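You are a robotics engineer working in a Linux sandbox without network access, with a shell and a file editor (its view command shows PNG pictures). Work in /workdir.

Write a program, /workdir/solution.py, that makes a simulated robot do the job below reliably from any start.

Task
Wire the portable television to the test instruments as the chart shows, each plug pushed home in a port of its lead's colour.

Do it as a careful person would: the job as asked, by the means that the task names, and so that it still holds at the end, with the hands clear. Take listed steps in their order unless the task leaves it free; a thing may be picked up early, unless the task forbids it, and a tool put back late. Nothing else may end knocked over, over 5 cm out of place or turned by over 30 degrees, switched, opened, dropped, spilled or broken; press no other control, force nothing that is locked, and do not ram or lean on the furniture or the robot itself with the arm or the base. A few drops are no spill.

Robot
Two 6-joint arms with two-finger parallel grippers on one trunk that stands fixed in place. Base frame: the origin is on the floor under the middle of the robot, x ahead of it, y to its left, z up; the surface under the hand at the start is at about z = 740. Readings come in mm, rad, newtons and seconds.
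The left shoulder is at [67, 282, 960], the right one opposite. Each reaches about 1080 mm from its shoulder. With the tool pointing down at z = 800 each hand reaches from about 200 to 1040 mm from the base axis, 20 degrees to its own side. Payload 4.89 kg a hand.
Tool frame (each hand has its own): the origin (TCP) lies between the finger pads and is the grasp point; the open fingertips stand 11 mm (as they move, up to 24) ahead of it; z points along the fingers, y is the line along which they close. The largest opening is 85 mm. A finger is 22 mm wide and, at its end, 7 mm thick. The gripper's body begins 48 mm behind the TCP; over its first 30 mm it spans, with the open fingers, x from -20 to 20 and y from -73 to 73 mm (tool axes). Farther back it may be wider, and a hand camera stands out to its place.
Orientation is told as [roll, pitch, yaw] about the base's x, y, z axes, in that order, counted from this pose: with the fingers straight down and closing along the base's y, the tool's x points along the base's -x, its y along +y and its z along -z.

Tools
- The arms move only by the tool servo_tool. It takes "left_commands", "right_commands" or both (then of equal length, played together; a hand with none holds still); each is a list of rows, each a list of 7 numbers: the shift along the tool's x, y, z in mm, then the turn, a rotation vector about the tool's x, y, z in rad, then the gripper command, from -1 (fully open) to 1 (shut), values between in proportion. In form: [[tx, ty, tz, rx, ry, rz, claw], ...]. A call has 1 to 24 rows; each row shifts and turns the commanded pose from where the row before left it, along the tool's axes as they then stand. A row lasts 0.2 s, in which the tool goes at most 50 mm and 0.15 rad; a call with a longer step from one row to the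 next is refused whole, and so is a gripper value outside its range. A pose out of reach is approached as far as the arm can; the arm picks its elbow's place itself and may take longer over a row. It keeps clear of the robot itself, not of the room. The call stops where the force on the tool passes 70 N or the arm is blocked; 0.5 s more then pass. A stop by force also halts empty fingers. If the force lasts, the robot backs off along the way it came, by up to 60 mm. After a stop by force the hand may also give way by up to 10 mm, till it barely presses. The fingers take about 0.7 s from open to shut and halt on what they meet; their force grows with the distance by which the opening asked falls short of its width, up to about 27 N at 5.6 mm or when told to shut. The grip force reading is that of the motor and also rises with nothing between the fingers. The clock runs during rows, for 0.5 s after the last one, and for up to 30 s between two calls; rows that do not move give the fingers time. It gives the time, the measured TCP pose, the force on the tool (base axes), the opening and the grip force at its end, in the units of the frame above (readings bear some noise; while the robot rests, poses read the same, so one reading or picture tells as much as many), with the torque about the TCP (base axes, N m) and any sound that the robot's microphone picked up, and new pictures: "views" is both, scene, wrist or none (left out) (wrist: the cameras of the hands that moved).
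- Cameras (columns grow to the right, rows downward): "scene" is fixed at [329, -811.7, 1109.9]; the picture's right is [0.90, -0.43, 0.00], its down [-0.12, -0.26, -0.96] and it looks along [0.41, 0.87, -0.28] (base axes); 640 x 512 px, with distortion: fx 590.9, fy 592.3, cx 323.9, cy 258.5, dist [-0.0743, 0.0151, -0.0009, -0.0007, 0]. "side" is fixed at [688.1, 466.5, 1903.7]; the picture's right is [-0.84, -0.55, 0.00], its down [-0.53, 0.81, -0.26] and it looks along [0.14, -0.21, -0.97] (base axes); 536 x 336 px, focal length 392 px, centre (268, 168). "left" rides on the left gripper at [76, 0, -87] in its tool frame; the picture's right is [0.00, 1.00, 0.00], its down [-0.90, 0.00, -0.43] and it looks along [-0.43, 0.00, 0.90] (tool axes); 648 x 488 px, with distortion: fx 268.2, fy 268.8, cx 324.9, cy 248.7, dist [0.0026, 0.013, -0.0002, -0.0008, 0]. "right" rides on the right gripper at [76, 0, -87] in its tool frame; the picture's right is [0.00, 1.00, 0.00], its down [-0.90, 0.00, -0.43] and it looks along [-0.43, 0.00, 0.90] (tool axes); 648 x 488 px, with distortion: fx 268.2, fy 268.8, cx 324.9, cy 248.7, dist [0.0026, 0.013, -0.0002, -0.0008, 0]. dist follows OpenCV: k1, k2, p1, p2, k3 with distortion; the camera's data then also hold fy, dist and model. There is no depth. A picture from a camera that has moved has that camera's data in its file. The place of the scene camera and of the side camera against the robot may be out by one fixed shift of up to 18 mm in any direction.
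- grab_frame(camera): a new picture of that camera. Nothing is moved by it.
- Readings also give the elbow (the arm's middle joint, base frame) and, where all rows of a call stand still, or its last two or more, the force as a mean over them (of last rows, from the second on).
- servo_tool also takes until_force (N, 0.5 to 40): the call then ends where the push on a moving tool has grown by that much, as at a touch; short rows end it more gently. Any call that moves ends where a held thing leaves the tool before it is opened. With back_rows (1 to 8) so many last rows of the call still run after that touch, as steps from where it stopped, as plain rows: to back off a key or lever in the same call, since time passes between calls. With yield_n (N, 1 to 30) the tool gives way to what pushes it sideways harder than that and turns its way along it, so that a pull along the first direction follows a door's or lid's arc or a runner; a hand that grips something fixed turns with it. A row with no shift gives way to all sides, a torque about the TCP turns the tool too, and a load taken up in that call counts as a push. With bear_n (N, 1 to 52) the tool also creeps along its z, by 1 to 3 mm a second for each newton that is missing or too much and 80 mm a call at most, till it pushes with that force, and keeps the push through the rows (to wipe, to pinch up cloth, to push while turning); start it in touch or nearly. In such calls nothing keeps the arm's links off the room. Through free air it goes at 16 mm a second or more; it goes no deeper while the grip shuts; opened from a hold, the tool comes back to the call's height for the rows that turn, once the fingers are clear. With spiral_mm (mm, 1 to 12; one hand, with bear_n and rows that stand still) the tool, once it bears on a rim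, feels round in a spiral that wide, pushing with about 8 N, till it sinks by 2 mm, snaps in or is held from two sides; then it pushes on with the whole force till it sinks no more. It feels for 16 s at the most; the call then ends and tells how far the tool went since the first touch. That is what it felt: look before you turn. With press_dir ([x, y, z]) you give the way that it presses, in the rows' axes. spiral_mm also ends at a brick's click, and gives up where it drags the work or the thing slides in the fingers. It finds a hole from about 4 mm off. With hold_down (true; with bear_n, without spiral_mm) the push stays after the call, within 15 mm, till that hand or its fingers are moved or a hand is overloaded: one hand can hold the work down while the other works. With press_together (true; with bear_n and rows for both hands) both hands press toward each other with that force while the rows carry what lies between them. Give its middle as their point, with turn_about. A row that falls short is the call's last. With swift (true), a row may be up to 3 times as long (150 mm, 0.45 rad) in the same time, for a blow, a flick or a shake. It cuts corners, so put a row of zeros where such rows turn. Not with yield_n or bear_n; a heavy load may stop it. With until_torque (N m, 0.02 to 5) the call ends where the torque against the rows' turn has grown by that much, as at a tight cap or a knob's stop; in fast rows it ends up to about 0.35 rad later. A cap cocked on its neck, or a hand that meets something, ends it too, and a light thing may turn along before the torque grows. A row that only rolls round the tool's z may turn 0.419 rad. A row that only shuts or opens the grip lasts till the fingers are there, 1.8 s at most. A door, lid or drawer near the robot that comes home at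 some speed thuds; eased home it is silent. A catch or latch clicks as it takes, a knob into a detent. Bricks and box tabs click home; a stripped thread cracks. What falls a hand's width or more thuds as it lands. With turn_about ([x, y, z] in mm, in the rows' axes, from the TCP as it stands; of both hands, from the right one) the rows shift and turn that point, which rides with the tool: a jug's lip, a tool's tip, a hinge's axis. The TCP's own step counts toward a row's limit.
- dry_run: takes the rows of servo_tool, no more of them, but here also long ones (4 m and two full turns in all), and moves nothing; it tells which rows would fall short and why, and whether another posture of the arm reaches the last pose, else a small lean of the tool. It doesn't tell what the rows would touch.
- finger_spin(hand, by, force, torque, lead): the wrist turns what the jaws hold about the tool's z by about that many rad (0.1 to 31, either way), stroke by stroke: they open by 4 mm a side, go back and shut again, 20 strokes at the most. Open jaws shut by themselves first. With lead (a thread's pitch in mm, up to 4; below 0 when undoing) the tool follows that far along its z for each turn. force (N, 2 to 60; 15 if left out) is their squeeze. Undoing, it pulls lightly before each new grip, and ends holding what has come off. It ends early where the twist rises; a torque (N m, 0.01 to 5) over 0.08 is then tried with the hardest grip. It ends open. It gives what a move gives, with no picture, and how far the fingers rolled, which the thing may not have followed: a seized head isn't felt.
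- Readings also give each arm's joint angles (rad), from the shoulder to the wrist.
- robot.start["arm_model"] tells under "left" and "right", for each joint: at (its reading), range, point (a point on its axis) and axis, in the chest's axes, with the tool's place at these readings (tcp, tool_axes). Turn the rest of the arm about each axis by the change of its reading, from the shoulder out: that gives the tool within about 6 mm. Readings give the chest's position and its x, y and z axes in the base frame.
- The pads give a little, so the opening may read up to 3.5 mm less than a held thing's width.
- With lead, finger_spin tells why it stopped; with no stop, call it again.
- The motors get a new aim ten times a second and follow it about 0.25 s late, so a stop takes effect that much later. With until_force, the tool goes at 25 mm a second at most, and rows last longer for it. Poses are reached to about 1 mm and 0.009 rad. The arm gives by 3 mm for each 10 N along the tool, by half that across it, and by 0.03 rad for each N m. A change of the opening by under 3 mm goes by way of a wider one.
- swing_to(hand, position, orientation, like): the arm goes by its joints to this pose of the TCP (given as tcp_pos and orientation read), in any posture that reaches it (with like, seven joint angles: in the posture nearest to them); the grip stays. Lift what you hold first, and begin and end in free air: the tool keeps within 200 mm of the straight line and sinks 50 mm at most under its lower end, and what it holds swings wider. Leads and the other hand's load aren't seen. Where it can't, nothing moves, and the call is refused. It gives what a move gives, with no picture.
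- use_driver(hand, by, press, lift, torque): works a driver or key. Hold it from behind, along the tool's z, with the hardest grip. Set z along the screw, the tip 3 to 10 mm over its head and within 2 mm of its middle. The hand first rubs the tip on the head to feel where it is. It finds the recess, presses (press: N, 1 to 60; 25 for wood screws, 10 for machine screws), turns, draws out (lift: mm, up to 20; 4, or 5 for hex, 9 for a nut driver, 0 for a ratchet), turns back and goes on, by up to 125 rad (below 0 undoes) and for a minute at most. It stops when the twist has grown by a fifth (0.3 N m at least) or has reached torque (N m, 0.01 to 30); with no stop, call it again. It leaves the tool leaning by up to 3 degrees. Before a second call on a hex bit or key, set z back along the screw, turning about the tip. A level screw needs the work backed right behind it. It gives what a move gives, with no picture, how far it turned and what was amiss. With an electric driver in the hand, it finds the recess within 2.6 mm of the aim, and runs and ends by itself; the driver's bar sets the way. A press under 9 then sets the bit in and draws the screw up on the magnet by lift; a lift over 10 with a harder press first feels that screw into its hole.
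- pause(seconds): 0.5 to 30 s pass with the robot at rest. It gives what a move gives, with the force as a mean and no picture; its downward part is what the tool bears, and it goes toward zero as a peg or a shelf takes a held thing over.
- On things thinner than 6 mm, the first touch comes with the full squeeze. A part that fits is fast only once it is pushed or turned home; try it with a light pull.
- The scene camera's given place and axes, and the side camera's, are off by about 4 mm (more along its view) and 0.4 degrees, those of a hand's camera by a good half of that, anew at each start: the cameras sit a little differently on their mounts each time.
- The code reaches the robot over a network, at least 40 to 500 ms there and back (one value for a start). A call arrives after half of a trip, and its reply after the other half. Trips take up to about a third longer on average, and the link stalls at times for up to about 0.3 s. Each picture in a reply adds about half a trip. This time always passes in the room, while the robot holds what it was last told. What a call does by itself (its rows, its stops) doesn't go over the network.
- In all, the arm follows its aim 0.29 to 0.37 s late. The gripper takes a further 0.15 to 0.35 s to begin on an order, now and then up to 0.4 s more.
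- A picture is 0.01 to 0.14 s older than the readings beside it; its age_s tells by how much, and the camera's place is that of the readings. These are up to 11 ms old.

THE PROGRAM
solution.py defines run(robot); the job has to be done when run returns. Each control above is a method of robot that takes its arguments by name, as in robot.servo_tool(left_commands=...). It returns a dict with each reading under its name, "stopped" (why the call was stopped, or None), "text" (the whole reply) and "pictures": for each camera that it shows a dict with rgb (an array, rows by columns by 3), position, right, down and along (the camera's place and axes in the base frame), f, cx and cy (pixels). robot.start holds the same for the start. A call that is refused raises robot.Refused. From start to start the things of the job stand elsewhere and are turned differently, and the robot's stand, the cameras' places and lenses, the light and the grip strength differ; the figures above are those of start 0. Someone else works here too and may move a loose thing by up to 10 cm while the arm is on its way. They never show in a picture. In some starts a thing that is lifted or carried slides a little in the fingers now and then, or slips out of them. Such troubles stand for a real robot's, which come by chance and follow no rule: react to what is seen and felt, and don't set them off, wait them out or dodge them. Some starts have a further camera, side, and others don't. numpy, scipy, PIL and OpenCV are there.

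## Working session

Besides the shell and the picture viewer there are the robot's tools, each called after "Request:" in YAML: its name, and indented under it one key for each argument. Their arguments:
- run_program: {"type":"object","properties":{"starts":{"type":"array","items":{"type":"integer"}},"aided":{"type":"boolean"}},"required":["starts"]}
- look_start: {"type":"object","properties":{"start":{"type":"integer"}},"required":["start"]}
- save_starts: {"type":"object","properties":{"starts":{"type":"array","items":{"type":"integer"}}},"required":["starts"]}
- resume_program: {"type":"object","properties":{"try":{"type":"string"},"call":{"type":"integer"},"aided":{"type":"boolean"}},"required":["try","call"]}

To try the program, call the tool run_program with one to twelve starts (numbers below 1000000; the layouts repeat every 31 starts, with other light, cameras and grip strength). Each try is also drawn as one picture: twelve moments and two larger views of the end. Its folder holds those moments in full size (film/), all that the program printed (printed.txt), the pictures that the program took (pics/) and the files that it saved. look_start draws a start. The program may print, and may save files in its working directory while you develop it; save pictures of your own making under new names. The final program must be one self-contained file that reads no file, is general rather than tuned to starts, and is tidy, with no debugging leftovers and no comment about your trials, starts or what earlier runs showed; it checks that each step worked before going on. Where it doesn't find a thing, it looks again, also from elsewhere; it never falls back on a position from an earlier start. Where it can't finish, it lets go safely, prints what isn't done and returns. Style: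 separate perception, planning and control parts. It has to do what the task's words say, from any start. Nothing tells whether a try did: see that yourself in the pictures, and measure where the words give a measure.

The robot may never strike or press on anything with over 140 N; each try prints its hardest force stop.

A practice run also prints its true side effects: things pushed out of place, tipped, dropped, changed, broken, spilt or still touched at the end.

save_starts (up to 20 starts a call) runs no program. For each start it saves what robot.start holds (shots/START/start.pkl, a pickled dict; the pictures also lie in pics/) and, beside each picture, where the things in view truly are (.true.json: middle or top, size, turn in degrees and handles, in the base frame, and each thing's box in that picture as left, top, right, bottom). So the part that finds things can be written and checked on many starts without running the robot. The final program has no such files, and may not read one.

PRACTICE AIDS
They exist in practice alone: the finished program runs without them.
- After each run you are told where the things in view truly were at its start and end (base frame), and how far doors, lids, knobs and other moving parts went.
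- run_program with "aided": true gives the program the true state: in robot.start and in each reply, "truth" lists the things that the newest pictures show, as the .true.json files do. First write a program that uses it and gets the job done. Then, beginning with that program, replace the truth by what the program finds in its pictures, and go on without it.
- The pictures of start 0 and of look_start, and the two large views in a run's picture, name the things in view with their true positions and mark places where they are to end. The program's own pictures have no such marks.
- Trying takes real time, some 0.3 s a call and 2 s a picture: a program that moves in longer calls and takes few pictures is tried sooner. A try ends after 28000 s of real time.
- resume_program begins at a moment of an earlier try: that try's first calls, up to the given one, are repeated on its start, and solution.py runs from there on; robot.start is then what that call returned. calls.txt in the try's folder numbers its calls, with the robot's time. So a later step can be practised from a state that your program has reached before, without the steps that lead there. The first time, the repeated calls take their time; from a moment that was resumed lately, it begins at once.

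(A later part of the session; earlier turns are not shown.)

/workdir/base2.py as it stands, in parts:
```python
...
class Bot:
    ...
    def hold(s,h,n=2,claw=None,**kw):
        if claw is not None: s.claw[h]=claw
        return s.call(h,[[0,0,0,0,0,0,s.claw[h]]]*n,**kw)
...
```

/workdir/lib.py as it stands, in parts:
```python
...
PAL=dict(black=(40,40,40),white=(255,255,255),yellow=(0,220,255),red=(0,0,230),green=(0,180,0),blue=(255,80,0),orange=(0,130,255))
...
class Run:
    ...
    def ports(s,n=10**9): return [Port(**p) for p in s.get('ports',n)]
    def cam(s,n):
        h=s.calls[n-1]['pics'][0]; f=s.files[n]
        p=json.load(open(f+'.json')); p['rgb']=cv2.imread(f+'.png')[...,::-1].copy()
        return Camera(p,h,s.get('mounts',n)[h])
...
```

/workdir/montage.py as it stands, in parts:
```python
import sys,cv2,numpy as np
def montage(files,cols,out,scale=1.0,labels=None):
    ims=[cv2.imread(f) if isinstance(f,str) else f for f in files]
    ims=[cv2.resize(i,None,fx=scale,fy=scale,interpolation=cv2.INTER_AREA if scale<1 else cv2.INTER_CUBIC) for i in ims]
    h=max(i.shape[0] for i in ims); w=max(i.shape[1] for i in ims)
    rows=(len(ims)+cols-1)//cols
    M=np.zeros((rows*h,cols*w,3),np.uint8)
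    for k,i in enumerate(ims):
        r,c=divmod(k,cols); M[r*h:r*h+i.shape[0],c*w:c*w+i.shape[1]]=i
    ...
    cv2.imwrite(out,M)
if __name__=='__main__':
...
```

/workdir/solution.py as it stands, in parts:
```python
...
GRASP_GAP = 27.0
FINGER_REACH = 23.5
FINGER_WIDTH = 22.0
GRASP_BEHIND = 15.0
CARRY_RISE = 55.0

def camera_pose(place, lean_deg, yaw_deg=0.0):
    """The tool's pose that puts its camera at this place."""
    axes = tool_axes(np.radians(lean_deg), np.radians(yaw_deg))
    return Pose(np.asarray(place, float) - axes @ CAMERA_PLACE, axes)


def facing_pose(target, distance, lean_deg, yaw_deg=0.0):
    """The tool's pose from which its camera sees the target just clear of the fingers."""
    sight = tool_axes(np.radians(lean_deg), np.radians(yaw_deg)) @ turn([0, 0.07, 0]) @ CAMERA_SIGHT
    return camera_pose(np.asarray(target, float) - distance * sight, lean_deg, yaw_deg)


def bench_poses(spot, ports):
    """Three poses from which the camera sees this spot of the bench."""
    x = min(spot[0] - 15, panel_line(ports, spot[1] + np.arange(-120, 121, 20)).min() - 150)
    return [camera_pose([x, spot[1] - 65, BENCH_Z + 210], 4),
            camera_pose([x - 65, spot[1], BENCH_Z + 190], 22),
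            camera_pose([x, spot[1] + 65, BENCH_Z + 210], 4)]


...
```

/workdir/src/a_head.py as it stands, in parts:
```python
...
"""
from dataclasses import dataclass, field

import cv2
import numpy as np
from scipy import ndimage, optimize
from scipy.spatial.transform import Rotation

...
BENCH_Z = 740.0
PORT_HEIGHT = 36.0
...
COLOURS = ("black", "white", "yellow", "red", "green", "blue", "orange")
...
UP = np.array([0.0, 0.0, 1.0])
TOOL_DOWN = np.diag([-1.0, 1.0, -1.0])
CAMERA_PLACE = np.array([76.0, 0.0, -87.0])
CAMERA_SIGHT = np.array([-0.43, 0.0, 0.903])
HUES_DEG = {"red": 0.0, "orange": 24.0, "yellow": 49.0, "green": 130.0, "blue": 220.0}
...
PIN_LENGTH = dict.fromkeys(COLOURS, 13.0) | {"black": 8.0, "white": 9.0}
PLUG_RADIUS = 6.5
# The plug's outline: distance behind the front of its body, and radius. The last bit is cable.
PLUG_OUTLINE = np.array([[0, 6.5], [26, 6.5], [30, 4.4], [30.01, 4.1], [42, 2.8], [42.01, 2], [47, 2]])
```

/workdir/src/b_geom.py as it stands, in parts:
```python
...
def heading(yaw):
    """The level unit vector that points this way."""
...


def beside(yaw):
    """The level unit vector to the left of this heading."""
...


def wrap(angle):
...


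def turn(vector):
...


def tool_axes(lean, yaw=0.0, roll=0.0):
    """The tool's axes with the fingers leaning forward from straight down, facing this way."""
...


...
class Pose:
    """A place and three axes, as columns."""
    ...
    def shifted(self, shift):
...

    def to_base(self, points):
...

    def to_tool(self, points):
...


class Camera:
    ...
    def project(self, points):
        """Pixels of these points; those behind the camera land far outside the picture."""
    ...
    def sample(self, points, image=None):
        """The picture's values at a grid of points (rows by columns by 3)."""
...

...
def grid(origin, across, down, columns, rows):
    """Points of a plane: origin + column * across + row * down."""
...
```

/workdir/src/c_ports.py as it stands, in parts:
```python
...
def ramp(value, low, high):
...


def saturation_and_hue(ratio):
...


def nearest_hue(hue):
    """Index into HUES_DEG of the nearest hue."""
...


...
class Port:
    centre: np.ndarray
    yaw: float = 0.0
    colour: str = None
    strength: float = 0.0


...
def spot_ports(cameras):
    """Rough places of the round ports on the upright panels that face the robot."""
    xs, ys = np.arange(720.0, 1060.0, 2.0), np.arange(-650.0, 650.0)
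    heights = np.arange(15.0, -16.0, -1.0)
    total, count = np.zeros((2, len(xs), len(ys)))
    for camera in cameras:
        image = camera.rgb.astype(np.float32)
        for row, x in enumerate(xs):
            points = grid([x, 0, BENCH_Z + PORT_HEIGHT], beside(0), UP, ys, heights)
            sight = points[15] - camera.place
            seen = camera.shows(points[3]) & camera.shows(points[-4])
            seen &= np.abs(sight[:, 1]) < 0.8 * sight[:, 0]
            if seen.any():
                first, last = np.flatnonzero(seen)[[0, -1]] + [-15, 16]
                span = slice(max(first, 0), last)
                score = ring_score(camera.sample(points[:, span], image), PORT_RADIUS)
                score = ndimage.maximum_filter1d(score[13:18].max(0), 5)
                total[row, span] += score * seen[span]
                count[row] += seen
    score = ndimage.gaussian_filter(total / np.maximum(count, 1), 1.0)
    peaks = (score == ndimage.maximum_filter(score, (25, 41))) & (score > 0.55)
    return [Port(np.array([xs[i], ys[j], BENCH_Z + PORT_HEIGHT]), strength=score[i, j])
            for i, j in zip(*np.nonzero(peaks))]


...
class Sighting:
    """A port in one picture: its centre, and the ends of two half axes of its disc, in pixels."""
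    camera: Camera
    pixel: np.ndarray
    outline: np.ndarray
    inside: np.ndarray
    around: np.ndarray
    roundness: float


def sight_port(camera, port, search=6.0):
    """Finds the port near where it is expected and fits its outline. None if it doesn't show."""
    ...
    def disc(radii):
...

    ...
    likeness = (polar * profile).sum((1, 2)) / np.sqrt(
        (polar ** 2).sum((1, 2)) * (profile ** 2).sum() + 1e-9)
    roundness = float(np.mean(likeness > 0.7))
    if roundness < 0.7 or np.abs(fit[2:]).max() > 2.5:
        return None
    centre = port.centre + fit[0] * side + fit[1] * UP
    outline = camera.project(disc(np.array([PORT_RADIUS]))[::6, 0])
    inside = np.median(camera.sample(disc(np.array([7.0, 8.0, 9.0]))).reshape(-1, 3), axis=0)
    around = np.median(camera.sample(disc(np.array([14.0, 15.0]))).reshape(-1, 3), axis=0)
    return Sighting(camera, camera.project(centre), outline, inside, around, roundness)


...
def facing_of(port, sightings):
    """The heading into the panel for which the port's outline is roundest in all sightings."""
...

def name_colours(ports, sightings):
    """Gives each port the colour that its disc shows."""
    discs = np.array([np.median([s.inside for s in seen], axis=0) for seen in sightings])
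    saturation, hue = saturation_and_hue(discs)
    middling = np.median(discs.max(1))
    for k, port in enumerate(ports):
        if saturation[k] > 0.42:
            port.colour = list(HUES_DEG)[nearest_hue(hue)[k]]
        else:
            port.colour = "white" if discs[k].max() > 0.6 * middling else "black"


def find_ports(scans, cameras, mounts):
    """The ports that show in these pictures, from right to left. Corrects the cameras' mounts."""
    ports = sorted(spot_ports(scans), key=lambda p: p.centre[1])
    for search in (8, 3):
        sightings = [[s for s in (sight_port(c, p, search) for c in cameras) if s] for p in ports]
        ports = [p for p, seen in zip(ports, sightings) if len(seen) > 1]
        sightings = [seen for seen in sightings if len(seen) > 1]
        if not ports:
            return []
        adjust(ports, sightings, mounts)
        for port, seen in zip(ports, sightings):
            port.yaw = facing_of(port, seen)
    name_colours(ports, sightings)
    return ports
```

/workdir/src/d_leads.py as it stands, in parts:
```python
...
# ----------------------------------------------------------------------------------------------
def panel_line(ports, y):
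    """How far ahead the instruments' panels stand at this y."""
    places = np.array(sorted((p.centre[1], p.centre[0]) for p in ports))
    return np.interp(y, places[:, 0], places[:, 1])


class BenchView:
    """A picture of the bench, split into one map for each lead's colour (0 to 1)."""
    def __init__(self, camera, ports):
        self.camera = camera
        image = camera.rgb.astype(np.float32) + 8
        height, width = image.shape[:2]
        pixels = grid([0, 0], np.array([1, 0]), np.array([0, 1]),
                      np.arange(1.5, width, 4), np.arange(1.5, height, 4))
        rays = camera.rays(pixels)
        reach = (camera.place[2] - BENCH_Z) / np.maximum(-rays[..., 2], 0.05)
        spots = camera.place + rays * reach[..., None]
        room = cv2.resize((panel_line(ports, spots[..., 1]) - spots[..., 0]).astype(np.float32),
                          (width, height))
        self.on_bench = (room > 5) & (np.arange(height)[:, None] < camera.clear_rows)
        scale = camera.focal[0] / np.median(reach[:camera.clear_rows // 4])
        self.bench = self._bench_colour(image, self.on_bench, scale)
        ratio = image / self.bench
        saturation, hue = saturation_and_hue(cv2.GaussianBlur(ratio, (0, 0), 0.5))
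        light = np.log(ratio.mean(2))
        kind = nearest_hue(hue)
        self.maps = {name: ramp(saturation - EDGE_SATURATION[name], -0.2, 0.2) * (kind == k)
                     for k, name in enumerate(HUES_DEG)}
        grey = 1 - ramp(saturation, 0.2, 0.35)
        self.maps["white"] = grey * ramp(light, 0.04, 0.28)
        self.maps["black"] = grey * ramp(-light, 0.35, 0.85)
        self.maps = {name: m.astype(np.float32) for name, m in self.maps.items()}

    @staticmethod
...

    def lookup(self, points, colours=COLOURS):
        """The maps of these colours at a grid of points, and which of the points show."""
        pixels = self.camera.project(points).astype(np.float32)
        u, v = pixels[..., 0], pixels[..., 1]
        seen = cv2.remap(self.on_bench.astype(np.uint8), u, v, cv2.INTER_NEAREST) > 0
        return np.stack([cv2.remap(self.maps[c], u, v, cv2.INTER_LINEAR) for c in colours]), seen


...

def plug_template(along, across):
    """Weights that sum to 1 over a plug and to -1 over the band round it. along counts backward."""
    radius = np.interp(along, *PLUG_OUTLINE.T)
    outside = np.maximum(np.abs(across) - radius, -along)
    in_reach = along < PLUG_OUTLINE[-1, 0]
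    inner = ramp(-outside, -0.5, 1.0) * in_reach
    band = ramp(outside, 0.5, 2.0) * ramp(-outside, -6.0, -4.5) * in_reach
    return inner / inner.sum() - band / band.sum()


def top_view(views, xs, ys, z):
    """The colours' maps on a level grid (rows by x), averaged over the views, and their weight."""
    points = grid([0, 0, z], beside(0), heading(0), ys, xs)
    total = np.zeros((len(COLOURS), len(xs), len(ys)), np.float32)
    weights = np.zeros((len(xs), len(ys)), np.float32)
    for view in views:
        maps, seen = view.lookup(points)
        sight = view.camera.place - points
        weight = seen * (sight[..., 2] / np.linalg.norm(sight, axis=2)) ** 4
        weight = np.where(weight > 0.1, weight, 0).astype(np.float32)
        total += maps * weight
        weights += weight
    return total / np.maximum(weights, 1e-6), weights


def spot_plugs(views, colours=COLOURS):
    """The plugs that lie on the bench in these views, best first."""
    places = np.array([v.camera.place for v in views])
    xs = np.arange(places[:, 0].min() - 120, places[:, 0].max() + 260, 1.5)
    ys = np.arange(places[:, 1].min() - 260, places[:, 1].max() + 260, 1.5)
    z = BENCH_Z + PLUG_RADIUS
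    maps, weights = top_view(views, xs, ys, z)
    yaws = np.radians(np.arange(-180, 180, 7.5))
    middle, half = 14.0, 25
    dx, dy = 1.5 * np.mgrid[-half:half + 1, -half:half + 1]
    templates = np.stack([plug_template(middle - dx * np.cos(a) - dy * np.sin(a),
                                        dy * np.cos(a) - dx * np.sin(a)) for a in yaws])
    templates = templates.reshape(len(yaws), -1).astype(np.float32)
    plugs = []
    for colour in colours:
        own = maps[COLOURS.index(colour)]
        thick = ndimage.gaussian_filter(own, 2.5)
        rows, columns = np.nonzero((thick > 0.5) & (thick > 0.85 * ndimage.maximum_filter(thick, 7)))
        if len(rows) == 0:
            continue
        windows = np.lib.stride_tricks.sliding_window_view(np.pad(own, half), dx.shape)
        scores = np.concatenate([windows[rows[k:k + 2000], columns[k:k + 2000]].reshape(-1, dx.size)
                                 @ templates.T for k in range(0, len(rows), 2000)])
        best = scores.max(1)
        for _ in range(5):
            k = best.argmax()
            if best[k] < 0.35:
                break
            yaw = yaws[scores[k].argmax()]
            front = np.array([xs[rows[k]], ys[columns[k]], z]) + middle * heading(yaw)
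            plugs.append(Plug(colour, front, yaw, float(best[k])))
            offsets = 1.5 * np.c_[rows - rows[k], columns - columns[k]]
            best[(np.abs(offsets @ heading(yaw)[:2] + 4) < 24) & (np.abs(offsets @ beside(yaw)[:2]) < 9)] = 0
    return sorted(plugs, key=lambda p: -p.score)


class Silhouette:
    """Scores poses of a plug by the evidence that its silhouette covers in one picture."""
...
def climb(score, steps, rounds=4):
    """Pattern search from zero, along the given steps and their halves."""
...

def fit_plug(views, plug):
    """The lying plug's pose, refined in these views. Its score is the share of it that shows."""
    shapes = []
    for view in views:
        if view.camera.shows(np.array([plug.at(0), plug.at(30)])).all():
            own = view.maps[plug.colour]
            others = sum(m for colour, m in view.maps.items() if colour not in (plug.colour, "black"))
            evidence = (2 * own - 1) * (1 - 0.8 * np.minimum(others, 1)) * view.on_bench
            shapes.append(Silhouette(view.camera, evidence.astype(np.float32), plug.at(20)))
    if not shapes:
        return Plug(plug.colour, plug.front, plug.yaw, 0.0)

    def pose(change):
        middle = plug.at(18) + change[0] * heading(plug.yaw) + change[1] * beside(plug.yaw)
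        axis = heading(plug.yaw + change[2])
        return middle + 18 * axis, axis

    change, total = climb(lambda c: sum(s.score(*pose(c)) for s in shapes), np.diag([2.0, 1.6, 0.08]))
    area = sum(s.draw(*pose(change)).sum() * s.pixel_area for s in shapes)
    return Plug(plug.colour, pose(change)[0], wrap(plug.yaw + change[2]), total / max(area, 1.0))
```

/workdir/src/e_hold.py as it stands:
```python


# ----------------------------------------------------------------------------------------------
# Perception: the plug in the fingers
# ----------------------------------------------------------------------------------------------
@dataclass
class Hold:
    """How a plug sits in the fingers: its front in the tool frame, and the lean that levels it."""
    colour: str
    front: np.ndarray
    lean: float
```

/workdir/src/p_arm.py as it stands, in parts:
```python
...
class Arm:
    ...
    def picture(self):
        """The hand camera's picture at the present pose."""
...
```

```bash
cd /workdir && python3 - <<'E'
s=open('src/d_leads.py').read()
s=s.replace('''        self.maps = {name: m.astype(np.float32) for name, m in self.maps.items()}
''','''        self.maps = np.stack([self.maps[colour] for colour in COLOURS]).astype(np.float32)
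        self.labels = self._labels()

    def _labels(self):
        """For each pixel the index of a lead's colour, BARE or UNSEEN."""
        strength = cv2.GaussianBlur(self.maps.max(0), (0, 0), 1.0)
        core = strength > 0.55 * np.maximum(ndimage.maximum_filter(strength, 5), 0.5)
        kind = ndimage.uniform_filter(self.maps, (1, 3, 3)).argmax(0)
        return np.where(self.on_bench, np.where(core, kind, BARE), UNSEEN)

    def label(self, points):
        u, v = np.round(self.camera.project(points)).astype(int).T
        height, width = self.labels.shape
        inside = (u >= 0) & (u < width) & (v >= 0) & (v < height)
        return np.where(inside, self.labels[v * inside, u * inside], UNSEEN)
''')
a=s.index('    def lookup(');b=s.index('def plug_template')
s=s[:a]+'''    def lookup(self, points):
        """The colours' maps at a grid of points, and which of the points show."""
        pixels = self.camera.project(points).astype(np.float32)
        u, v = pixels[..., 0], pixels[..., 1]
        seen = cv2.remap(self.on_bench.astype(np.uint8), u, v, cv2.INTER_NEAREST) > 0
        return np.stack([cv2.remap(m, u, v, cv2.INTER_LINEAR) for m in self.maps]), seen


@dataclass(eq=False)
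class Plug:
    """A plug: the middle of its body's front, where the pin starts, and the way the pin points."""
    colour: str
    front: np.ndarray
    yaw: float
    pitch: float = 0.0
    score: float = 0.0

    @property
    def axis(self):
        return np.cos(self.pitch) * heading(self.yaw) + np.sin(self.pitch) * UP

    def at(self, behind):
        """The points on the axis that lie so far behind the front."""
        return self.front - np.asarray(behind, float)[..., None] * self.axis


def bench_span(views):
    """The corners of the part of the bench that these views take in."""
    places = np.array([view.camera.place[:2] for view in views])
    return places.min(0) - [60, 150], places.max(0) + [200, 150]


def carve(views):
    """Points in space at which the views agree on a lead, and the index of each one's colour."""
    low, high = bench_span(views)
    points = np.mgrid[low[0]:high[0]:2, low[1]:high[1]:2, BENCH_Z + 2:BENCH_Z + 90:2].reshape(3, -1).T
    votes = np.zeros((len(points), len(COLOURS)), np.int8)
    for view in views:
        labels = view.label(points)
        votes[np.flatnonzero(labels >= 0), labels[labels >= 0]] += 1
        points, votes = points[labels != BARE], votes[labels != BARE]
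    agreed = votes.max(1) >= 2
    return points[agreed], votes[agreed].argmax(1)


'''+s[b:]
a=s.index('def top_view');b=s.index('    yaws = np.radians(np.arange(-180')
s=s[:a]+'''def top_view(views, xs, ys, z):
    """The colours' maps on a level grid (rows by x), where at least two views agree."""
    points = grid([0, 0, z], beside(0), heading(0), ys, xs)
    total = np.zeros((len(COLOURS), len(xs), len(ys)), np.float32)
    weights, count = np.zeros((2, len(xs), len(ys)), np.float32)
    filled = np.ones_like(count)
    for view in views:
        maps, seen = view.lookup(points)
        sight = view.camera.place - points
        weight = seen * (sight[..., 2] / np.linalg.norm(sight, axis=2)) ** 4
        seen &= weight > 0.08
        total += maps * weight * seen
        weights += weight * seen
        count += seen
        filled = np.where(seen, np.minimum(filled, 0.4 + maps.sum(0)), filled)
    return total / np.maximum(weights, 1e-6) * filled * (count >= 2)


def spot_plugs(views):
    """What looks like a plug on the bench in these views, best first."""
    low, high = bench_span(views)
    xs, ys = np.arange(low[0], high[0], 1.5), np.arange(low[1], high[1], 1.5)
    z = BENCH_Z + PLUG_RADIUS
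    maps = top_view(views, xs, ys, z)
'''+s[b:]
s=s.replace('''    for colour in colours:
        own = maps[COLOURS.index(colour)]
''','''    for colour, own in zip(COLOURS, maps):
''')
s=s.replace("(thick > 0.5) &","(thick > 0.42) &")
s=s.replace("Plug(colour, front, yaw, float(best[k]))","Plug(colour, front, yaw, score=float(best[k]))")
s=s.replace("if best[k] < 0.35:","if best[k] < 0.4:")
s=s.replace("+ 4) < 24) & (np.abs(offsets @ beside(yaw)[:2]) < 9)] = 0","+ 4) < 28) & (np.abs(offsets @ beside(yaw)[:2]) < 11)] = 0")
a=s.index('def fit_plug')
s=s[:a]+'''def silhouettes(views, plug):
    """A scorer for each view that shows this plug."""
    shapes = []
    for view in views:
        if view.camera.shows(plug.at([0, 30])).all():
            own = view.maps[COLOURS.index(plug.colour)]
            others = view.maps[1:].sum(0) - own * (plug.colour != "black")
            evidence = (2 * own - 1) * (1 - 0.8 * np.minimum(others, 1)) * view.on_bench
            shapes.append(Silhouette(view.camera, evidence.astype(np.float32), plug.at(20)))
    return shapes


def fit_plug(views, plug):
    """The plug's pose, refined in these views. It lies flat unless it clearly doesn't."""
    shapes = silhouettes(views, plug)

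    def changed(change):
        forward, aside, yaw, rise, pitch = np.pad(change, (0, 5 - len(change)))
        moved = Plug(plug.colour, plug.front, wrap(plug.yaw + yaw), pitch, plug.score)
        moved.front = (plug.at(18) + forward * heading(plug.yaw) + aside * beside(plug.yaw)
                       + rise * UP + 18 * moved.axis)
        return moved

    def score(change):
        moved = changed(change)
        return sum(shape.score(moved.front, moved.axis) for shape in shapes) / max(len(shapes), 1)

    flat, flat_score = climb(score, np.diag([2.0, 1.6, 0.08]))
    flat = np.r_[flat, 0, 0]
    steps = np.r_[np.diag([1.0, 0.8, 0.04, 2.0, 0.1]), [[-np.cos(plug.yaw), np.sin(plug.yaw), 0, 2.0, 0]]]
    free, free_score = climb(lambda change: score(flat + change), steps, rounds=3)
    trace("fit", changed(flat), f"{flat_score:.0f} free {free_score:.0f} rise {free[3]:.1f} pitch {np.degrees(free[4]):.0f}")  # dev
    propped = free[3] > 1.5 and free_score > flat_score + 14
    return changed(flat + free if propped else flat)


class Scene:
    """What some pictures show on the bench: the loose plugs, and all leads as points in space."""

    def __init__(self, cameras, ports):
        self.views = [BenchView(camera, ports) for camera in cameras]
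        self.plugs = spot_plugs(self.views)
        self.points, self.kinds = carve(self.views)

    def shows(self, plug):
        low, high = bench_span(self.views)
        ends = plug.at([0, 40])
        within = np.all((ends[:, :2] > low + 15) & (ends[:, :2] < high - 15))
        return within and sum((view.label(ends) != UNSEEN).all() for view in self.views) >= 2

    def lead(self, colour):
        return self.points[self.kinds == COLOURS.index(colour)]

    def around(self, plug):
        """The points that are not this plug, its shadow, or its cable just behind it."""
        behind = np.arange(-PIN_LENGTH[plug.colour], 46.0, 3.0)
        balls = plug.at(behind)
        radii = np.where(behind < -2, 4.0, np.interp(behind, *PLUG_OUTLINE.T)) + 1.8
        clear = np.zeros(len(self.points), int)
        for view in self.views:
            rays = self.points - view.camera.place
            rays /= np.linalg.norm(rays, axis=1, keepdims=True)
            sights = balls - view.camera.place
            clear += ((sights ** 2).sum(1) - (rays @ sights.T) ** 2 > radii ** 2).all(1)
        own = self.kinds == COLOURS.index(plug.colour)
        low = self.points[:, 2] < plug.at([0, 40])[:, 2].max() + 5
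        grey = self.kinds <= COLOURS.index("white")
        at_pin = np.linalg.norm(self.points - plug.at(-6), axis=1) < 11
        trailing = own & low & (np.linalg.norm(self.points - plug.at(50), axis=1) < 18)
        return self.points[~(((own | grey & at_pin) & (clear < 2)) | trailing)]


def held_colour(camera, plug):
    """The colour that the picture shows where this plug's body should be."""
    spots = plug.at(np.arange(12.0, 34.0, 2.0))[:, None] + np.outer([-1.5, 0, 1.5], beside(plug.yaw))
    bench = np.median(camera.rgb[:camera.clear_rows].reshape(-1, 3), axis=0)
    ratio = (np.median(camera.sample(spots).reshape(-1, 3), axis=0) + 4) / (bench + 4)
    saturation, hue = saturation_and_hue(ratio[None])
    trace("held", ratio * 100, saturation * 100, hue)  # dev
    if saturation[0] > 0.35:
        return list(HUES_DEG)[nearest_hue(hue)[0]]
    return "white" if ratio.mean() > 0.45 else "black"
'''
s=s.replace('''def panel_line(''','''BARE, UNSEEN = -1, -2


def panel_line(''')
open('src/d_leads.py','w').write(s)

s=open('src/c_ports.py').read()
s=s.replace("    around: np.ndarray\n    roundness: float\n","    brightness: float\n")
s=s.replace('''    around = np.median(camera.sample(disc(np.array([14.0, 15.0]))).reshape(-1, 3), axis=0)
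    return Sighting(camera, camera.project(centre), outline, inside, around, roundness)''','''    brightness = inside.mean() / np.percentile(camera.rgb[:camera.clear_rows:4, ::4], 60)
    return Sighting(camera, camera.project(centre), outline, inside, brightness)''')
a=s.index('def name_colours');b=s.index('def find_ports')
s=s[:a]+'''def disc_colour(sightings):
    saturation, hue = saturation_and_hue(np.median([s.inside for s in sightings], axis=0)[None])
    if saturation[0] > 0.42:
        return list(HUES_DEG)[nearest_hue(hue)[0]]
    return "white" if np.median([s.brightness for s in sightings]) > 0.6 else "black"


'''+s[b:]
s=s.replace('''            port.yaw = facing_of(port, seen)
    name_colours(ports, sightings)
''','''            port.yaw, port.colour = facing_of(port, seen), disc_colour(seen)
''')
s=s.replace("def find_ports(scans, cameras, mounts):","def find_ports(scans, cameras, mounts=None):")
s=s.replace("from right to left. Corrects the cameras' mounts.","from right to left. Corrects mounts if given.")
s=s.replace('''    colour: str = None
    strength: float = 0.0
''','''    colour: str = None
''').replace(''', BENCH_Z + PORT_HEIGHT]), strength=score[i, j])
            for i, j in zip(*np.nonzero(peaks))]''',''', BENCH_Z + PORT_HEIGHT])) for i, j in zip(*np.nonzero(peaks))]''')
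s+='''

def port_shift(camera, port):
    """How far the port has moved, by one picture. None if it doesn't show near its place."""
    seen = sight_port(camera, port)
    if seen is None or disc_colour([seen]) != port.colour:
        return None
    ray = camera.rays(seen.pixel)
    return camera.place + ray * (port.centre[2] - camera.place[2]) / ray[2] - port.centre
'''
open('src/c_ports.py','w').write(s)
s=open('src/a_head.py').read()
s=s.replace("from scipy.spatial.transform","from scipy.sparse.csgraph import dijkstra\nfrom scipy.spatial import cKDTree\nfrom scipy.spatial.transform").replace("dataclass, field","dataclass")
s=s.replace("from dataclasses import dataclass\n","from dataclasses import dataclass\nfrom itertools import permutations, product\n")
s=s.replace("PLUG_RADIUS = 6.5\n","PLUG_RADIUS = 6.5\nPLUG_LENGTH = 42.0\nCABLE_LENGTH = 335.0\n")
s=s.replace("CAMERA_PLACE =","FINGER_REACH = 23.5\nFINGER_WIDTH = 22.0\nFINGER_THICKNESS = 7.0\nCAMERA_PLACE =")
open('src/a_head.py','w').write(s)
E
rm src/e_hold.py
cat > src/m_plan.py <<'E'


# ----------------------------------------------------------------------------------------------
# Planning: where to look from
# ----------------------------------------------------------------------------------------------
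def camera_pose(place, lean_deg, yaw_deg=0.0):
    """The tool's pose that puts its camera at this place."""
    axes = tool_axes(np.radians(lean_deg), np.radians(yaw_deg))
    return Pose(np.asarray(place, float) - axes @ CAMERA_PLACE, axes)


def facing_pose(target, distance, lean_deg, yaw_deg=0.0):
    """The tool's pose from which its camera sees the target just clear of the fingers."""
    sight = tool_axes(np.radians(lean_deg), np.radians(yaw_deg)) @ turn([0, 0.07, 0]) @ CAMERA_SIGHT
    return camera_pose(np.asarray(target, float) - distance * sight, lean_deg, yaw_deg)


def nearest_panel(ports, y_from, y_to):
    return panel_line(ports, np.linspace(y_from, y_to, 30)).min()


def bench_poses(spot, ports):
    """Three poses from which the camera sees this spot of the bench."""
    x = min(spot[0] - 10, nearest_panel(ports, spot[1] - 120, spot[1] + 120) - 140)
    return [camera_pose([x, spot[1] - 70, BENCH_Z + 215], 3),
            camera_pose([x - 100, spot[1], BENCH_Z + 195], 22),
            camera_pose([x, spot[1] + 70, BENCH_Z + 215], 3)]


# ----------------------------------------------------------------------------------------------
# Planning: where the cables will lie, and where a plug is out of their way
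# ----------------------------------------------------------------------------------------------
PUSHABLE = 21.0  # a cable this high over the bench can be pushed aside by the fingers
ROOM_NEEDED = 24.0
ROOM_WANTED = 38.0


def seated(port):
    return Plug(port.colour, port.centre.copy(), port.yaw)


def sag(points):
    """Gives a cable that starts in a port its height along the way."""
    run = np.r_[0, np.cumsum(np.linalg.norm(np.diff(points[:, :2], axis=0), axis=1))]
    points[:, 2] = BENCH_Z + 2 + (PORT_HEIGHT - 2) * np.cos(np.pi / 2 * np.minimum(run / 135, 1)) ** 2
    return points


def wired_shape(first, second):
    """Points along a lead that joins these two ports."""
    ends = [seated(port).at(PLUG_LENGTH) for port in (first, second)]
    back = -heading((first.yaw + second.yaw) / 2)
    t = np.linspace(0, 1, 60)
    chord = ends[0] + np.outer(t - np.sin(2 * np.pi * t) / (4 * np.pi), ends[1] - ends[0])
    arcs = [chord + np.outer(depth * np.sin(np.pi * t), back) for depth in range(10, 170, 4)]
    arc = min(arcs, key=lambda a: abs(np.linalg.norm(np.diff(a, axis=0), axis=1).sum() - CABLE_LENGTH))
    plugs = [seated(port).at(np.arange(0, PLUG_LENGTH, 6)) for port in (first, second)]
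    return np.concatenate([sag(arc[:30]), sag(arc[:29:-1])] + plugs)


def trailing_shape(plug, port):
    """Points along the first part of the plug's cable, once the plug has been taken to the port."""
    start, t = seated(port).at(PLUG_LENGTH), np.linspace(0, 1, 25)[:, None]
    cable = (1 - t) ** 2 * start + 2 * t * (1 - t) * seated(port).at(80) + t ** 2 * plug.at(160)
    return np.concatenate([sag(cable), seated(port).at(np.arange(0, PLUG_LENGTH, 6))])


def thinned(points, cell):
    """The mean of the points in each cell of a grid."""
    _, index = np.unique(np.floor(points / cell), axis=0, return_inverse=True)
    index = index.ravel()
    return np.stack([np.bincount(index, points[:, k]) for k in range(3)], 1) / np.bincount(index)[:, None]


def room_for(fronts, yaws, obstacles):
    """For plugs that lie so, how far the nearest obstacle is. High ones count as farther."""
    fronts, yaws = np.atleast_2d(fronts), np.atleast_1d(yaws)
    ways = np.stack([np.cos(yaws), np.sin(yaws)], -1)
    behind, spare = np.array([[-10, 12], [4, 0], [15, 0], [26, 0], [42, 8]]).T
    spots = fronts[:, None, :2] - behind[:, None] * ways[:, None]
    room = np.full(len(fronts), 100.0)
    high = obstacles[:, 2] > BENCH_Z + PUSHABLE
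    for part, bonus in ((obstacles[high], 10), (obstacles[~high], 0)):
        if len(part):
            room = np.minimum(room, (cKDTree(part[:, :2]).query(spots)[0] + spare).min(1) + bonus)
    return room


def spot_cost(fronts, yaws, obstacles, ports):
    """How badly plugs that lie so could be picked up."""
    to_panel = panel_line(ports, fronts[:, 1]) - fronts[:, 0]
    return (3 * np.maximum(ROOM_WANTED - room_for(fronts, yaws, obstacles), 0)
            + 10 * np.maximum(45 - to_panel, 0) + 3 * np.maximum(to_panel - 210, 0)
            + 60 * np.maximum(np.abs(yaws) - 0.8, 0))


def free_spot(plug, obstacles, ports):
    """Where near its place the plug is best laid down, and the cost of that."""
    shifts = np.array([(x, y, 0.0) for x in range(-48, 121, 6) for y in range(-90, 91, 6)])
    fronts = plug.front + shifts
    fronts[:, 2] = BENCH_Z + PLUG_RADIUS
    away = fronts - plug.at(190)
    yaws = np.clip(np.arctan2(away[:, 1], away[:, 0]), -0.45, 0.45)
    costs = (spot_cost(fronts, yaws, obstacles, ports) + 0.25 * np.linalg.norm(shifts, axis=1)
             + 0.5 * np.maximum(-shifts @ heading(plug.yaw), 0))
    best = costs.argmin()
    return Plug(plug.colour, fronts[best], yaws[best]), costs[best]


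def joined(parts):
    return np.concatenate([np.zeros((0, 3))] + list(parts))


def plan_order(pending, done, lying, arcs, ports):
    """The order of the pending leads that buries the fewest loose plugs under wired cables."""
    known = {}

    def trouble(colour, before):
        near = frozenset(c for c in before if (colour, c) in touching)
        if (colour, near) not in known:
            cables = joined(arcs[c] for c in near)
            known[colour, near] = sum(
                30 + free_spot(plug, cables, ports)[1] for plug in lying[colour]
                if room_for(plug.front, plug.yaw, cables)[0] < ROOM_NEEDED)
        return known[colour, near]

    touching = {(colour, other) for colour in pending for other in arcs for plug in lying[colour]
                if other != colour and room_for(plug.front, plug.yaw, arcs[other])[0] < 95}
    sides = {colour: np.sign(arcs[colour][:, 1].mean()) for colour in pending}
    return list(min(permutations(pending), key=lambda order: (
        sum(trouble(colour, (*done, *order[:k])) for k, colour in enumerate(order))
        + 5 * sum(sides[a] != sides[b] for a, b in zip(order, order[1:])))))


def pairing_cost(plug, port, plugs, ports):
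    """The cost of taking this loose plug to this free port now; the lead should stay untwisted."""
    cost = 0.15 * np.linalg.norm(plug.front - port.centre)
    if len(plugs) == 2 and len(ports) == 2:
        other, other_port = plugs[plugs[0] is plug], ports[ports[0] is port]
        left = beside(np.arctan2(*(plug.axis + other.axis)[1::-1]))
        if ((plug.at(30) - other.at(30)) @ left > 0) != (port.centre[1] > other_port.centre[1]):
            cost += 120
        cost += 3 * max(ROOM_WANTED - room_for(other.front, other.yaw, trailing_shape(plug, port))[0], 0)
    return cost


# ----------------------------------------------------------------------------------------------
# Planning: grasps and ways
# ----------------------------------------------------------------------------------------------
GRASP_LEAN = np.radians(20)
HOVER = 15.0  # so far over their grasp the shut fingers clear the plug
SLIDE_OUT = 10.0  # so far a plug is lifted before it is drawn out from under a cable
CABLE_GAP = 15.0
# Corners of the fingers, the gripper's body, the camera and the wrist, in the tool frame.
GRIPPER_CORNERS = np.array([(x, side * y, z) for side in (-1, 1) for x, y, z in (
    (-11, 21, 23), (11, 21, 23), (-14, 45, -30), (14, 45, -30), (-20, 62, -60), (20, 62, -60),
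    (-40, 25, -90), (0, 48, -90), (-50, 30, -170), (0, 58, -170), (100, 25, -85), (110, 25, -130))])


@dataclass
class Grasp:
    """The shut fingers come down at pose + entry, slide over to pose, open by gap and take hold."""
    pose: Pose
    lean: float
    gap: float
    entry: np.ndarray
    cost: float


@dataclass
class Hold:
    """How a plug sits in the fingers: its front in the tool frame, and the lean that levels it."""
    colour: str
    front: np.ndarray
    lean: float

    def pose_for(self, front, yaw):
        axes = tool_axes(self.lean, yaw)
        return Pose(front - axes @ self.front, axes)

    def plug_at(self, pose):
        return Plug(self.colour, pose.to_base(self.front), np.arctan2(-pose.axes[0, 1], pose.axes[1, 1]))


def clears_panels(pose, ports):
    corners = pose.to_base(GRIPPER_CORNERS)
    margin = np.where(corners[:, 2] > BENCH_Z + 60, 14, 6)
    return np.all(corners[:, 0] < panel_line(ports, corners[:, 1]) - margin)


def within(outside):
    """How many points lie in a region, by their distances outside it; those at its rim count less."""
    return ramp(-outside, -1.0, 2.0).sum(-1)


def outside_fingers(pose, points, half_span, rises):
    """How far the points stay outside the space that the fingers span at these heights over pose."""
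    local = pose.to_tool(points[..., None, :] - np.outer(rises, UP))
    return np.maximum(np.maximum(np.abs(local[..., 0]) - FINGER_WIDTH / 2, local[..., 2] - FINGER_REACH),
                      np.abs(local[..., 1]) - half_span).min(-1)


def outside_plug(plug, points):
    """How far the points stay outside the plug, seen from above."""
    behind, aside = (plug.front - points) @ heading(plug.yaw), (points - plug.front) @ beside(plug.yaw)
    radius = np.where(behind < 0, 3.0, np.interp(behind, *PLUG_OUTLINE.T))
    return np.maximum(np.abs(aside) - radius,
                      np.maximum(-behind - PIN_LENGTH[plug.colour], behind - PLUG_LENGTH - 6))


def plan_grasp(plug, points, fixed, ports, toward):
    """The grasp on the plug that least touches other things; its cost tells by how much it does.

    points are cables and loose plugs, fixed lie along the axes of plugs in their ports.
    """
    points = points[np.linalg.norm((points - plug.at(15))[:, :2], axis=1) < 85]
    height = points[:, 2] - plug.at(15)[2] + PLUG_RADIUS
    low, raised = points[height < PUSHABLE], points[(height > 10) & (height < PUSHABLE)]
    lean = np.clip(GRASP_LEAN + plug.pitch, 0.1, 0.65)
    axes = tool_axes(lean, plug.yaw)
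    grasps = []
    for (behind, offset_cost), (gap, gap_cost) in product(((15, 0), (11, 8), (20, 8)), ((26, 0), (20, 4))):
        tips = plug.at(behind) - 2 * UP
        tips[2] = max(tips[2], BENCH_Z + 1 + FINGER_WIDTH / 2 * np.sin(lean))
        pose, span = Pose(tips - FINGER_REACH * axes[:, 2], axes), gap / 2 + FINGER_THICKNESS
        if clears_panels(pose, ports):
            cost = (offset_cost + gap_cost + within(outside_fingers(pose, low, span + 1, [0, 8]) - 0.5)
                    + 30 * within(outside_fingers(pose, fixed, span, [0, HOVER]) - 5))
            grasps.append(Grasp(pose, lean, gap, np.zeros(3), cost))
    if not grasps:
        return None
    grasp = min(grasps, key=lambda g: g.cost)

    pose, rises = grasp.pose, np.arange(HOVER, 80, 12)
    lifts = np.where(height > 8, 1.0, 0.15)
    lifts *= np.where(height < PUSHABLE, 1.0, 2.0)

    def entry_cost(entry):
        if not clears_panels(pose.shifted(entry), ports):
            return np.inf
        sweep = np.linspace(0, 1, 4)[:, None, None] * entry
        return (0.4 * np.linalg.norm(entry) - 0.1 * entry[1] * np.sign(toward[1] - plug.front[1])
                + 2 * within(outside_fingers(pose, points - entry, FINGER_THICKNESS, rises) - 4)
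                + ramp(3 - outside_plug(plug, points - entry), 0, 3) @ lifts
                + within(outside_fingers(pose, raised - sweep, 13.5, [SLIDE_OUT]).min(0))
                + 30 * within(outside_fingers(pose, fixed - entry, FINGER_THICKNESS, rises) - 8)
                + 30 * within(outside_plug(plug, fixed - entry) - 8))

    entries = [forward * heading(plug.yaw) + aside * beside(plug.yaw)
               for forward in range(-30, 31, 6) for aside in range(-30, 31, 6)]
    costs = [entry_cost(entry) for entry in entries]
    grasp.entry, grasp.cost = entries[np.argmin(costs)], grasp.cost + min(costs)
    return grasp


def height_to_pass(start, end, obstacles, reach=28.0):
    """The top of the obstacles that lie along the way from start to end."""
    if len(obstacles) == 0:
        return BENCH_Z
    near = cKDTree(np.linspace(start[:2], end[:2], 40)).query(obstacles[:, :2])[0] < reach
    return np.sort(np.r_[[BENCH_Z] * 3, obstacles[near, 2]])[-3]


def plan_carry(hold, pose, goal, obstacles, ports, extra=0.0):
    """Poses that take the held plug over the obstacles to just above where the plug goal is."""
    here = hold.plug_at(pose)
    limit = nearest_panel(ports, here.front[1], goal.front[1]) - 42
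    start, end = here.front.copy(), goal.front.copy()
    start[0], end[0] = min(start[0], limit), min(end[0], limit)
    top = height_to_pass(start - 15 * heading(here.yaw), end - 15 * heading(goal.yaw), obstacles)
    start[2] = end[2] = min(max(top + 17, goal.front[2], BENCH_Z + 24) + extra, BENCH_Z + 95)
    above = np.r_[goal.front[:2], end[2]]
    return [hold.pose_for(start, here.yaw), hold.pose_for(end, goal.yaw), hold.pose_for(above, goal.yaw)]


def along_cable(points, start):
    """The lead's points, thinned, and how far along the lead each lies from start."""
    cells = thinned(points, np.array([4, 4, 14]))
    tree = cKDTree(cells * [1, 1, 0.5])
    first = tree.query(start * [1, 1, 0.5])[1]
    run = dijkstra(tree.sparse_distance_matrix(tree, 20.0).tocsr(), directed=False, indices=first)
    return cells[np.isfinite(run)], run[np.isfinite(run)]


def plan_drag(scene, colour, end, obstacles, ports, avoid):
    """A grasp on the cable, and poses that draw the plug at this end of it to a better place.

    obstacles are what the plug should end up clear of; avoid holds places of grasps that failed.
    """
    own, others = scene.lead(colour), scene.points[scene.kinds != COLOURS.index(colour)]
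    if len(own) < 50:
        return None
    cells, run = along_cable(own, end)
    shifts = np.array([length * heading(yaw) for length in range(40, 161, 20)
                       for yaw in np.radians(np.arange(0, 360, 15))])
    obstacles = thinned(joined([obstacles, others]), 5.0)
    best = None
    for cell, length in zip(cells, run):
        near = np.linalg.norm(cells - cell, axis=1) < 14
        if not 55 < length < 230 or near.sum() < 5 or any(np.linalg.norm(cell - a) < 20 for a in avoid):
            continue
        way = -(run[near] - run[near].mean()) @ (cells[near] - cells[near].mean(0))
        way = np.arctan2(way[1], way[0])
        yaw = wrap(2 * way) / 2
        tips = np.r_[cells[near].mean(0)[:2], max(BENCH_Z + 1, cell[2] - 12)]
        pose = Pose(tips + FINGER_REACH * UP, tool_axes(0, yaw))
        if not clears_panels(pose, ports):
            continue
        strays = joined([others, own[np.abs((own - tips) @ beside(yaw)) > 6]])
        strays = strays[np.linalg.norm((strays - tips)[:, :2], axis=1) < 30]
        cost = 0.2 * length + 2 * within(outside_fingers(pose, strays, CABLE_GAP / 2 + FINGER_THICKNESS, [0]) - 3)
        if best is not None and cost > best[0].cost:
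            continue
        hands = tips + shifts
        reach, lines = np.linalg.norm((end - tips)[:2]), (end - hands) * [1, 1, 0]
        stretch = np.linalg.norm(lines, axis=1)
        yaws = np.arctan2(lines[:, 1], lines[:, 0])
        fronts = hands + lines * (reach / stretch)[:, None]
        to_panel = panel_line(ports, hands[:, 1]) - hands[:, 0]
        costs = (cost + spot_cost(fronts, yaws, obstacles, ports) + 0.2 * np.linalg.norm(shifts, axis=1)
                 + 1e3 * ((stretch < reach + 25) | (to_panel > 290) | (to_panel < 90)))
        for k in np.argsort(costs)[:4]:
            top = height_to_pass(tips, hands[k], others, reach=18.0)
            rise = max(top + 5 - tips[2], 8.0)
            total = costs[k] + 2 * (rise - 8)
            if best is None or total < best[0].cost:
                axes = tool_axes(0, np.clip(yaw + wrap(yaws[k] - way), -2.4, 2.4))
                there = Pose(pose.place + shifts[k], axes)
                down = there.shifted((BENCH_Z + 2 - tips[2]) * UP)
                best = (Grasp(pose, 0.0, CABLE_GAP, np.zeros(3), total),
                        [pose.shifted(rise * UP), there.shifted(rise * UP), down],
                        Plug(colour, np.r_[fronts[k, :2], BENCH_Z + PLUG_RADIUS], yaws[k]))
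    return best
E
cat > t7.py <<'E'
from lib import *
def trace(*a): print('  ',*a)
Plug.__repr__ = lambda p: f"<{p.colour[:3]} {p.front[0]:.0f} {p.front[1]:.0f} {p.front[2]:.0f} {np.degrees(p.yaw):.0f}d s{p.score:.2f}>"
import lib; lib.trace=trace
ims=[];lab=[]
for a in sys.argv[1:]:
    d,n=a.split(':'); r=Run(d); n=int(n); P=r.ports(n)
    colour=r.calls[n-1]['tag'].split()[-1]
    ks=[c['n'] for c in r.calls[:n] if c['pics']][-3:]
    t=time.time();S=Scene([r.cam(k) for k in ks],P);t1=time.time()
    yc=S.views[1].camera.place[1]; Z=2.0
    im=np.full((int(290*Z),int(220*Z),3),(150,130,140),np.uint8)
    px=lambda p:(int((p[1]-yc+110)*Z),int((p[0]-600)*Z))
    for i in np.argsort(S.points[:,2]):
        p=S.points[i]; cv2.circle(im,px(p),2,tuple(int(v*(0.55+0.45*(p[2]>761))) for v in PAL[COLOURS[S.kinds[i]]]),-1)
    for p in P: cv2.circle(im,px(p.centre),6,PAL[p.colour],-1)
    print(a,colour,'%.1fs'%(t1-t),len(S.points),[p for p in S.plugs if p.colour==colour])
    for p in [p for p in S.plugs if p.colour==colour][:2]:
        t=time.time();p=fit_plug(S.views,p);t1=time.time(); pts=S.around(p)
        g=plan_grasp(p,pts,np.zeros((0,3)),P,p.front)
        cv2.arrowedLine(im,px(p.at(42)),px(p.at(-13)),(255,0,255),1)
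        if g:
            print('   grasp gap',g.gap,'entry',g.entry,'cost %.0f'%g.cost,'%.1f %.1f'%(t1-t,time.time()-t1))
            for e,w,c in ((0,g.gap/2+7,(0,255,0)),(g.entry,7,(255,255,0))):
                cv2.polylines(im,[np.array([px(g.pose.to_base([x,y,23.5])+e) for x,y in((-11,-w),(11,-w),(11,w),(-11,w))])],True,c,1)
    ims.append(im); lab.append(a[9:])
montage(ims,4,'v/a.png',0.9,lab)
E
python3 t7.py 007_start1:55 007_start1:100 007_start0:175 007_start1:151 007_start6:166 007_start3:55 007_start5:185 007_start4:215
```

```text
Traceback (most recent call last):
  File "/workdir/t7.py", line 7, in <module>
    d,n=a.split(':'); r=Run(d); n=int(n); P=r.ports(n)
                                            ~~~~~~~^^^
  File "/workdir/lib.py", line 25, in ports
    def ports(s,n=10**9): return [Port(**p) for p in s.get('ports',n)]
                                  ~~~~^^^^^
TypeError: Port.__init__() got an unexpected keyword argument 'strength'
```

View /workdir/v/a.png

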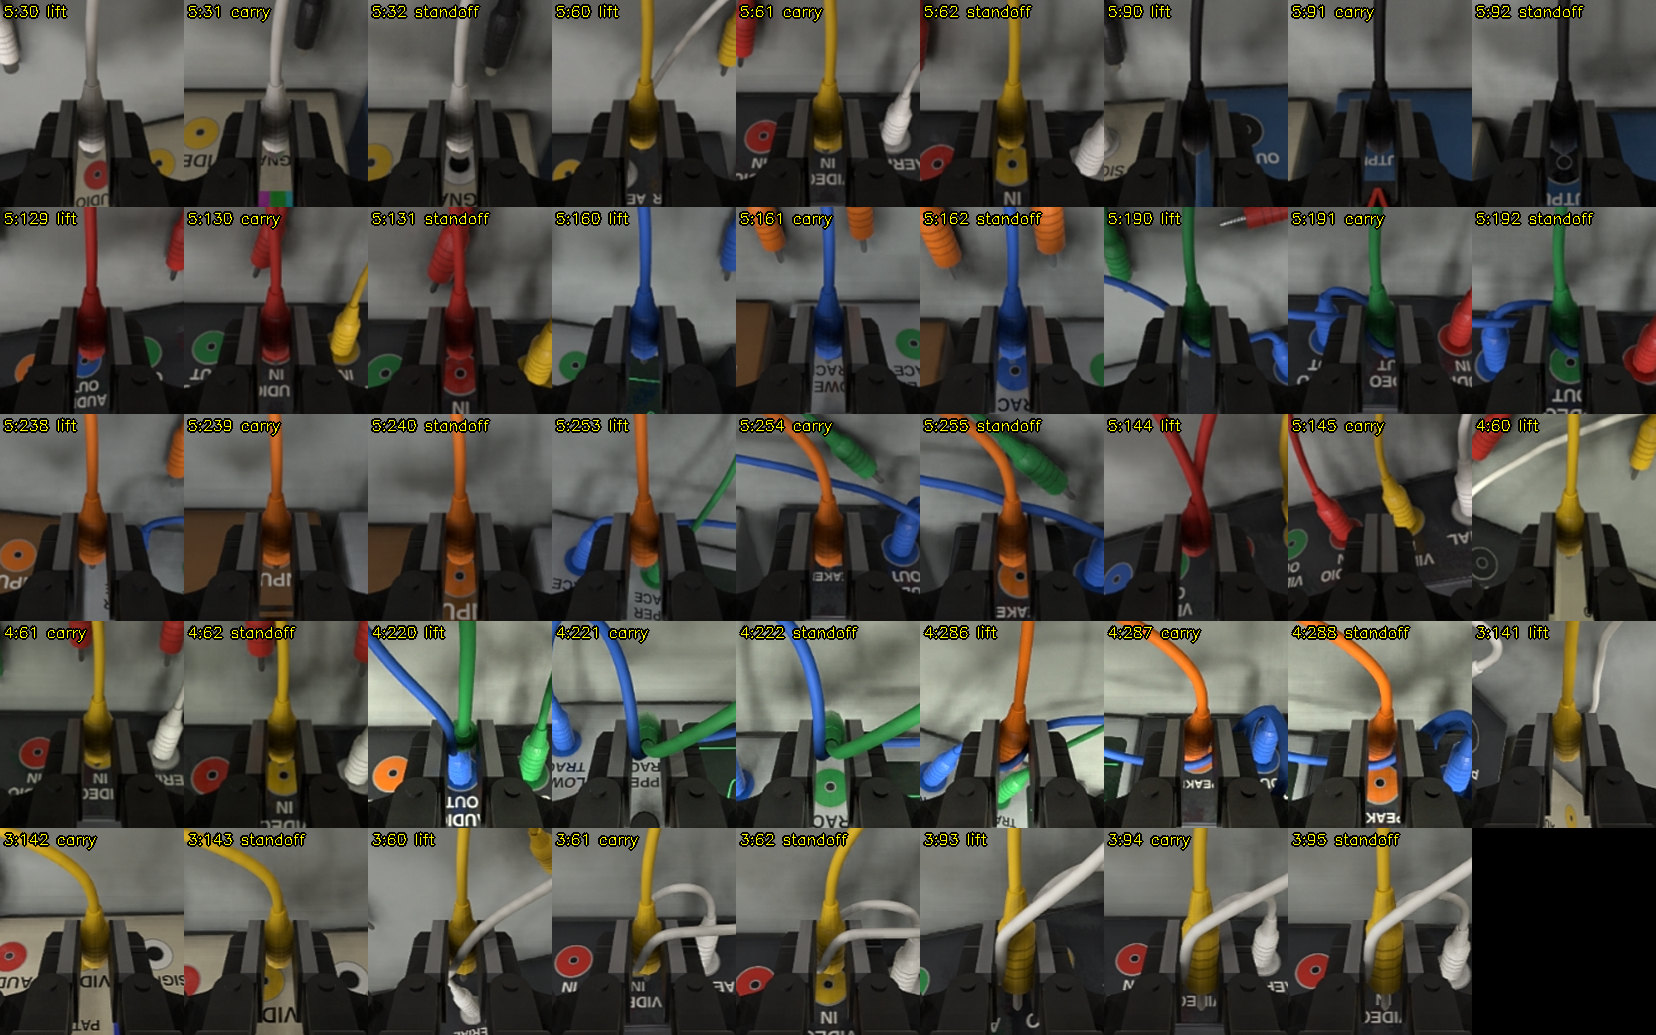

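```bash
cd /workdir && sed -i "s/return \[Port(\*\*p) for p in/return [Port(p['centre'],p['yaw'],p['colour']) for p in/" lib.py && cat >> lib.py <<'E'
if os.path.exists('/workdir/v/a.png'): os.remove('/workdir/v/a.png')
QUIET=False
def trace(*a):
    if not QUIET: print('  ',*a)
Plug.__repr__ = lambda p: f"<{p.colour[:3]} {p.front[0]:.0f} {p.front[1]:.0f} {p.front[2]:.0f} {np.degrees(p.yaw):.0f}d s{p.score:.2f}>"
E
sed -i '2,4d' t7.py; python3 t7.py 007_start1:55 007_start1:100 007_start0:175 007_start1:151 007_start6:166 007_start3:55 007_start5:185 007_start4:215
```

```text
007_start1:55 yellow 1.4s 12513 [<yel 797 80 746 22d s0.93>, <yel 798 128 746 22d s0.75>]
   fit <yel 796 78 746 22d s0.93> 433 free 433 rise 0.0 pitch 0
   grasp gap 26 entry [0. 0. 0.] cost 1 0.1 0.1
   fit <yel 795 126 746 22d s0.75> 311 free 311 rise 0.0 pitch 0
   grasp gap 26 entry [17.58 20.27  0.  ] cost 169 0.1 0.1
007_start1:100 black 0.8s 5983 [<bla 858 299 746 -7d s0.52>]
   fit <bla 855 299 746 -7d s0.52> 247 free 254 rise -2.0 pitch 0
   grasp gap 26 entry [  3.6  -18.63   0.  ] cost 75 0.1 0.0
007_start0:175 red 1.2s 9597 [<red 848 97 746 7d s0.74>]
   fit <red 846 96 746 5d s0.74> 294 free 294 rise 0.0 pitch 1
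   grasp gap 26 entry [-22.81 -14.13  -0.  ] cost 96 0.1 0.1
007_start1:151 red 0.8s 10786 [<red 843 42 746 -30d s0.65>]
   fit <red 842 43 746 -31d s0.65> 216 free 218 rise -1.0 pitch 0
   grasp gap 26 entry [  8.13 -32.95   0.  ] cost 50 0.1 0.1
007_start6:166 red 0.9s 9228 [<red 860 -11 746 -30d s0.86>]
   fit <red 857 -9 746 -29d s0.86> 397 free 398 rise 0.0 pitch 1
   grasp gap 26 entry [ 3.43 18.66  0.  ] cost 18 0.1 0.0
007_start3:55 yellow 0.7s 11240 [<yel 797 165 746 15d s0.91>, <yel 780 111 746 -22d s0.71>]
   fit <yel 794 163 746 14d s0.91> 437 free 438 rise -0.5 pitch -1
   grasp gap 26 entry [0. 0. 0.] cost 1 0.1 0.1
   fit <yel 779 111 746 -24d s0.71> 310 free 312 rise 0.0 pitch 3
   grasp gap 26 entry [ -4.81 -10.99   0.  ] cost 230 0.1 0.1
007_start5:185 green 0.7s 9633 [<gre 781 -103 746 -22d s0.81>, <gre 797 -58 746 -22d s0.75>]
   fit <gre 778 -103 746 -24d s0.81> 365 free 365 rise -0.5 pitch 0
   grasp gap 20 entry [ 19.43 -15.32   0.  ] cost 25 0.1 0.1
   fit <gre 796 -59 746 -23d s0.75> 321 free 321 rise -0.5 pitch 0
   grasp gap 20 entry [-25.25  17.28   0.  ] cost 113 0.1 0.1
007_start4:215 green 0.7s 5648 [<gre 852 -79 746 0d s0.78>]
   fit <gre 850 -79 746 -1d s0.78> 313 free 314 rise -0.5 pitch 0
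   grasp gap 26 entry [  5.52 -24.12   0.  ] cost 39 0.1 0.0
```

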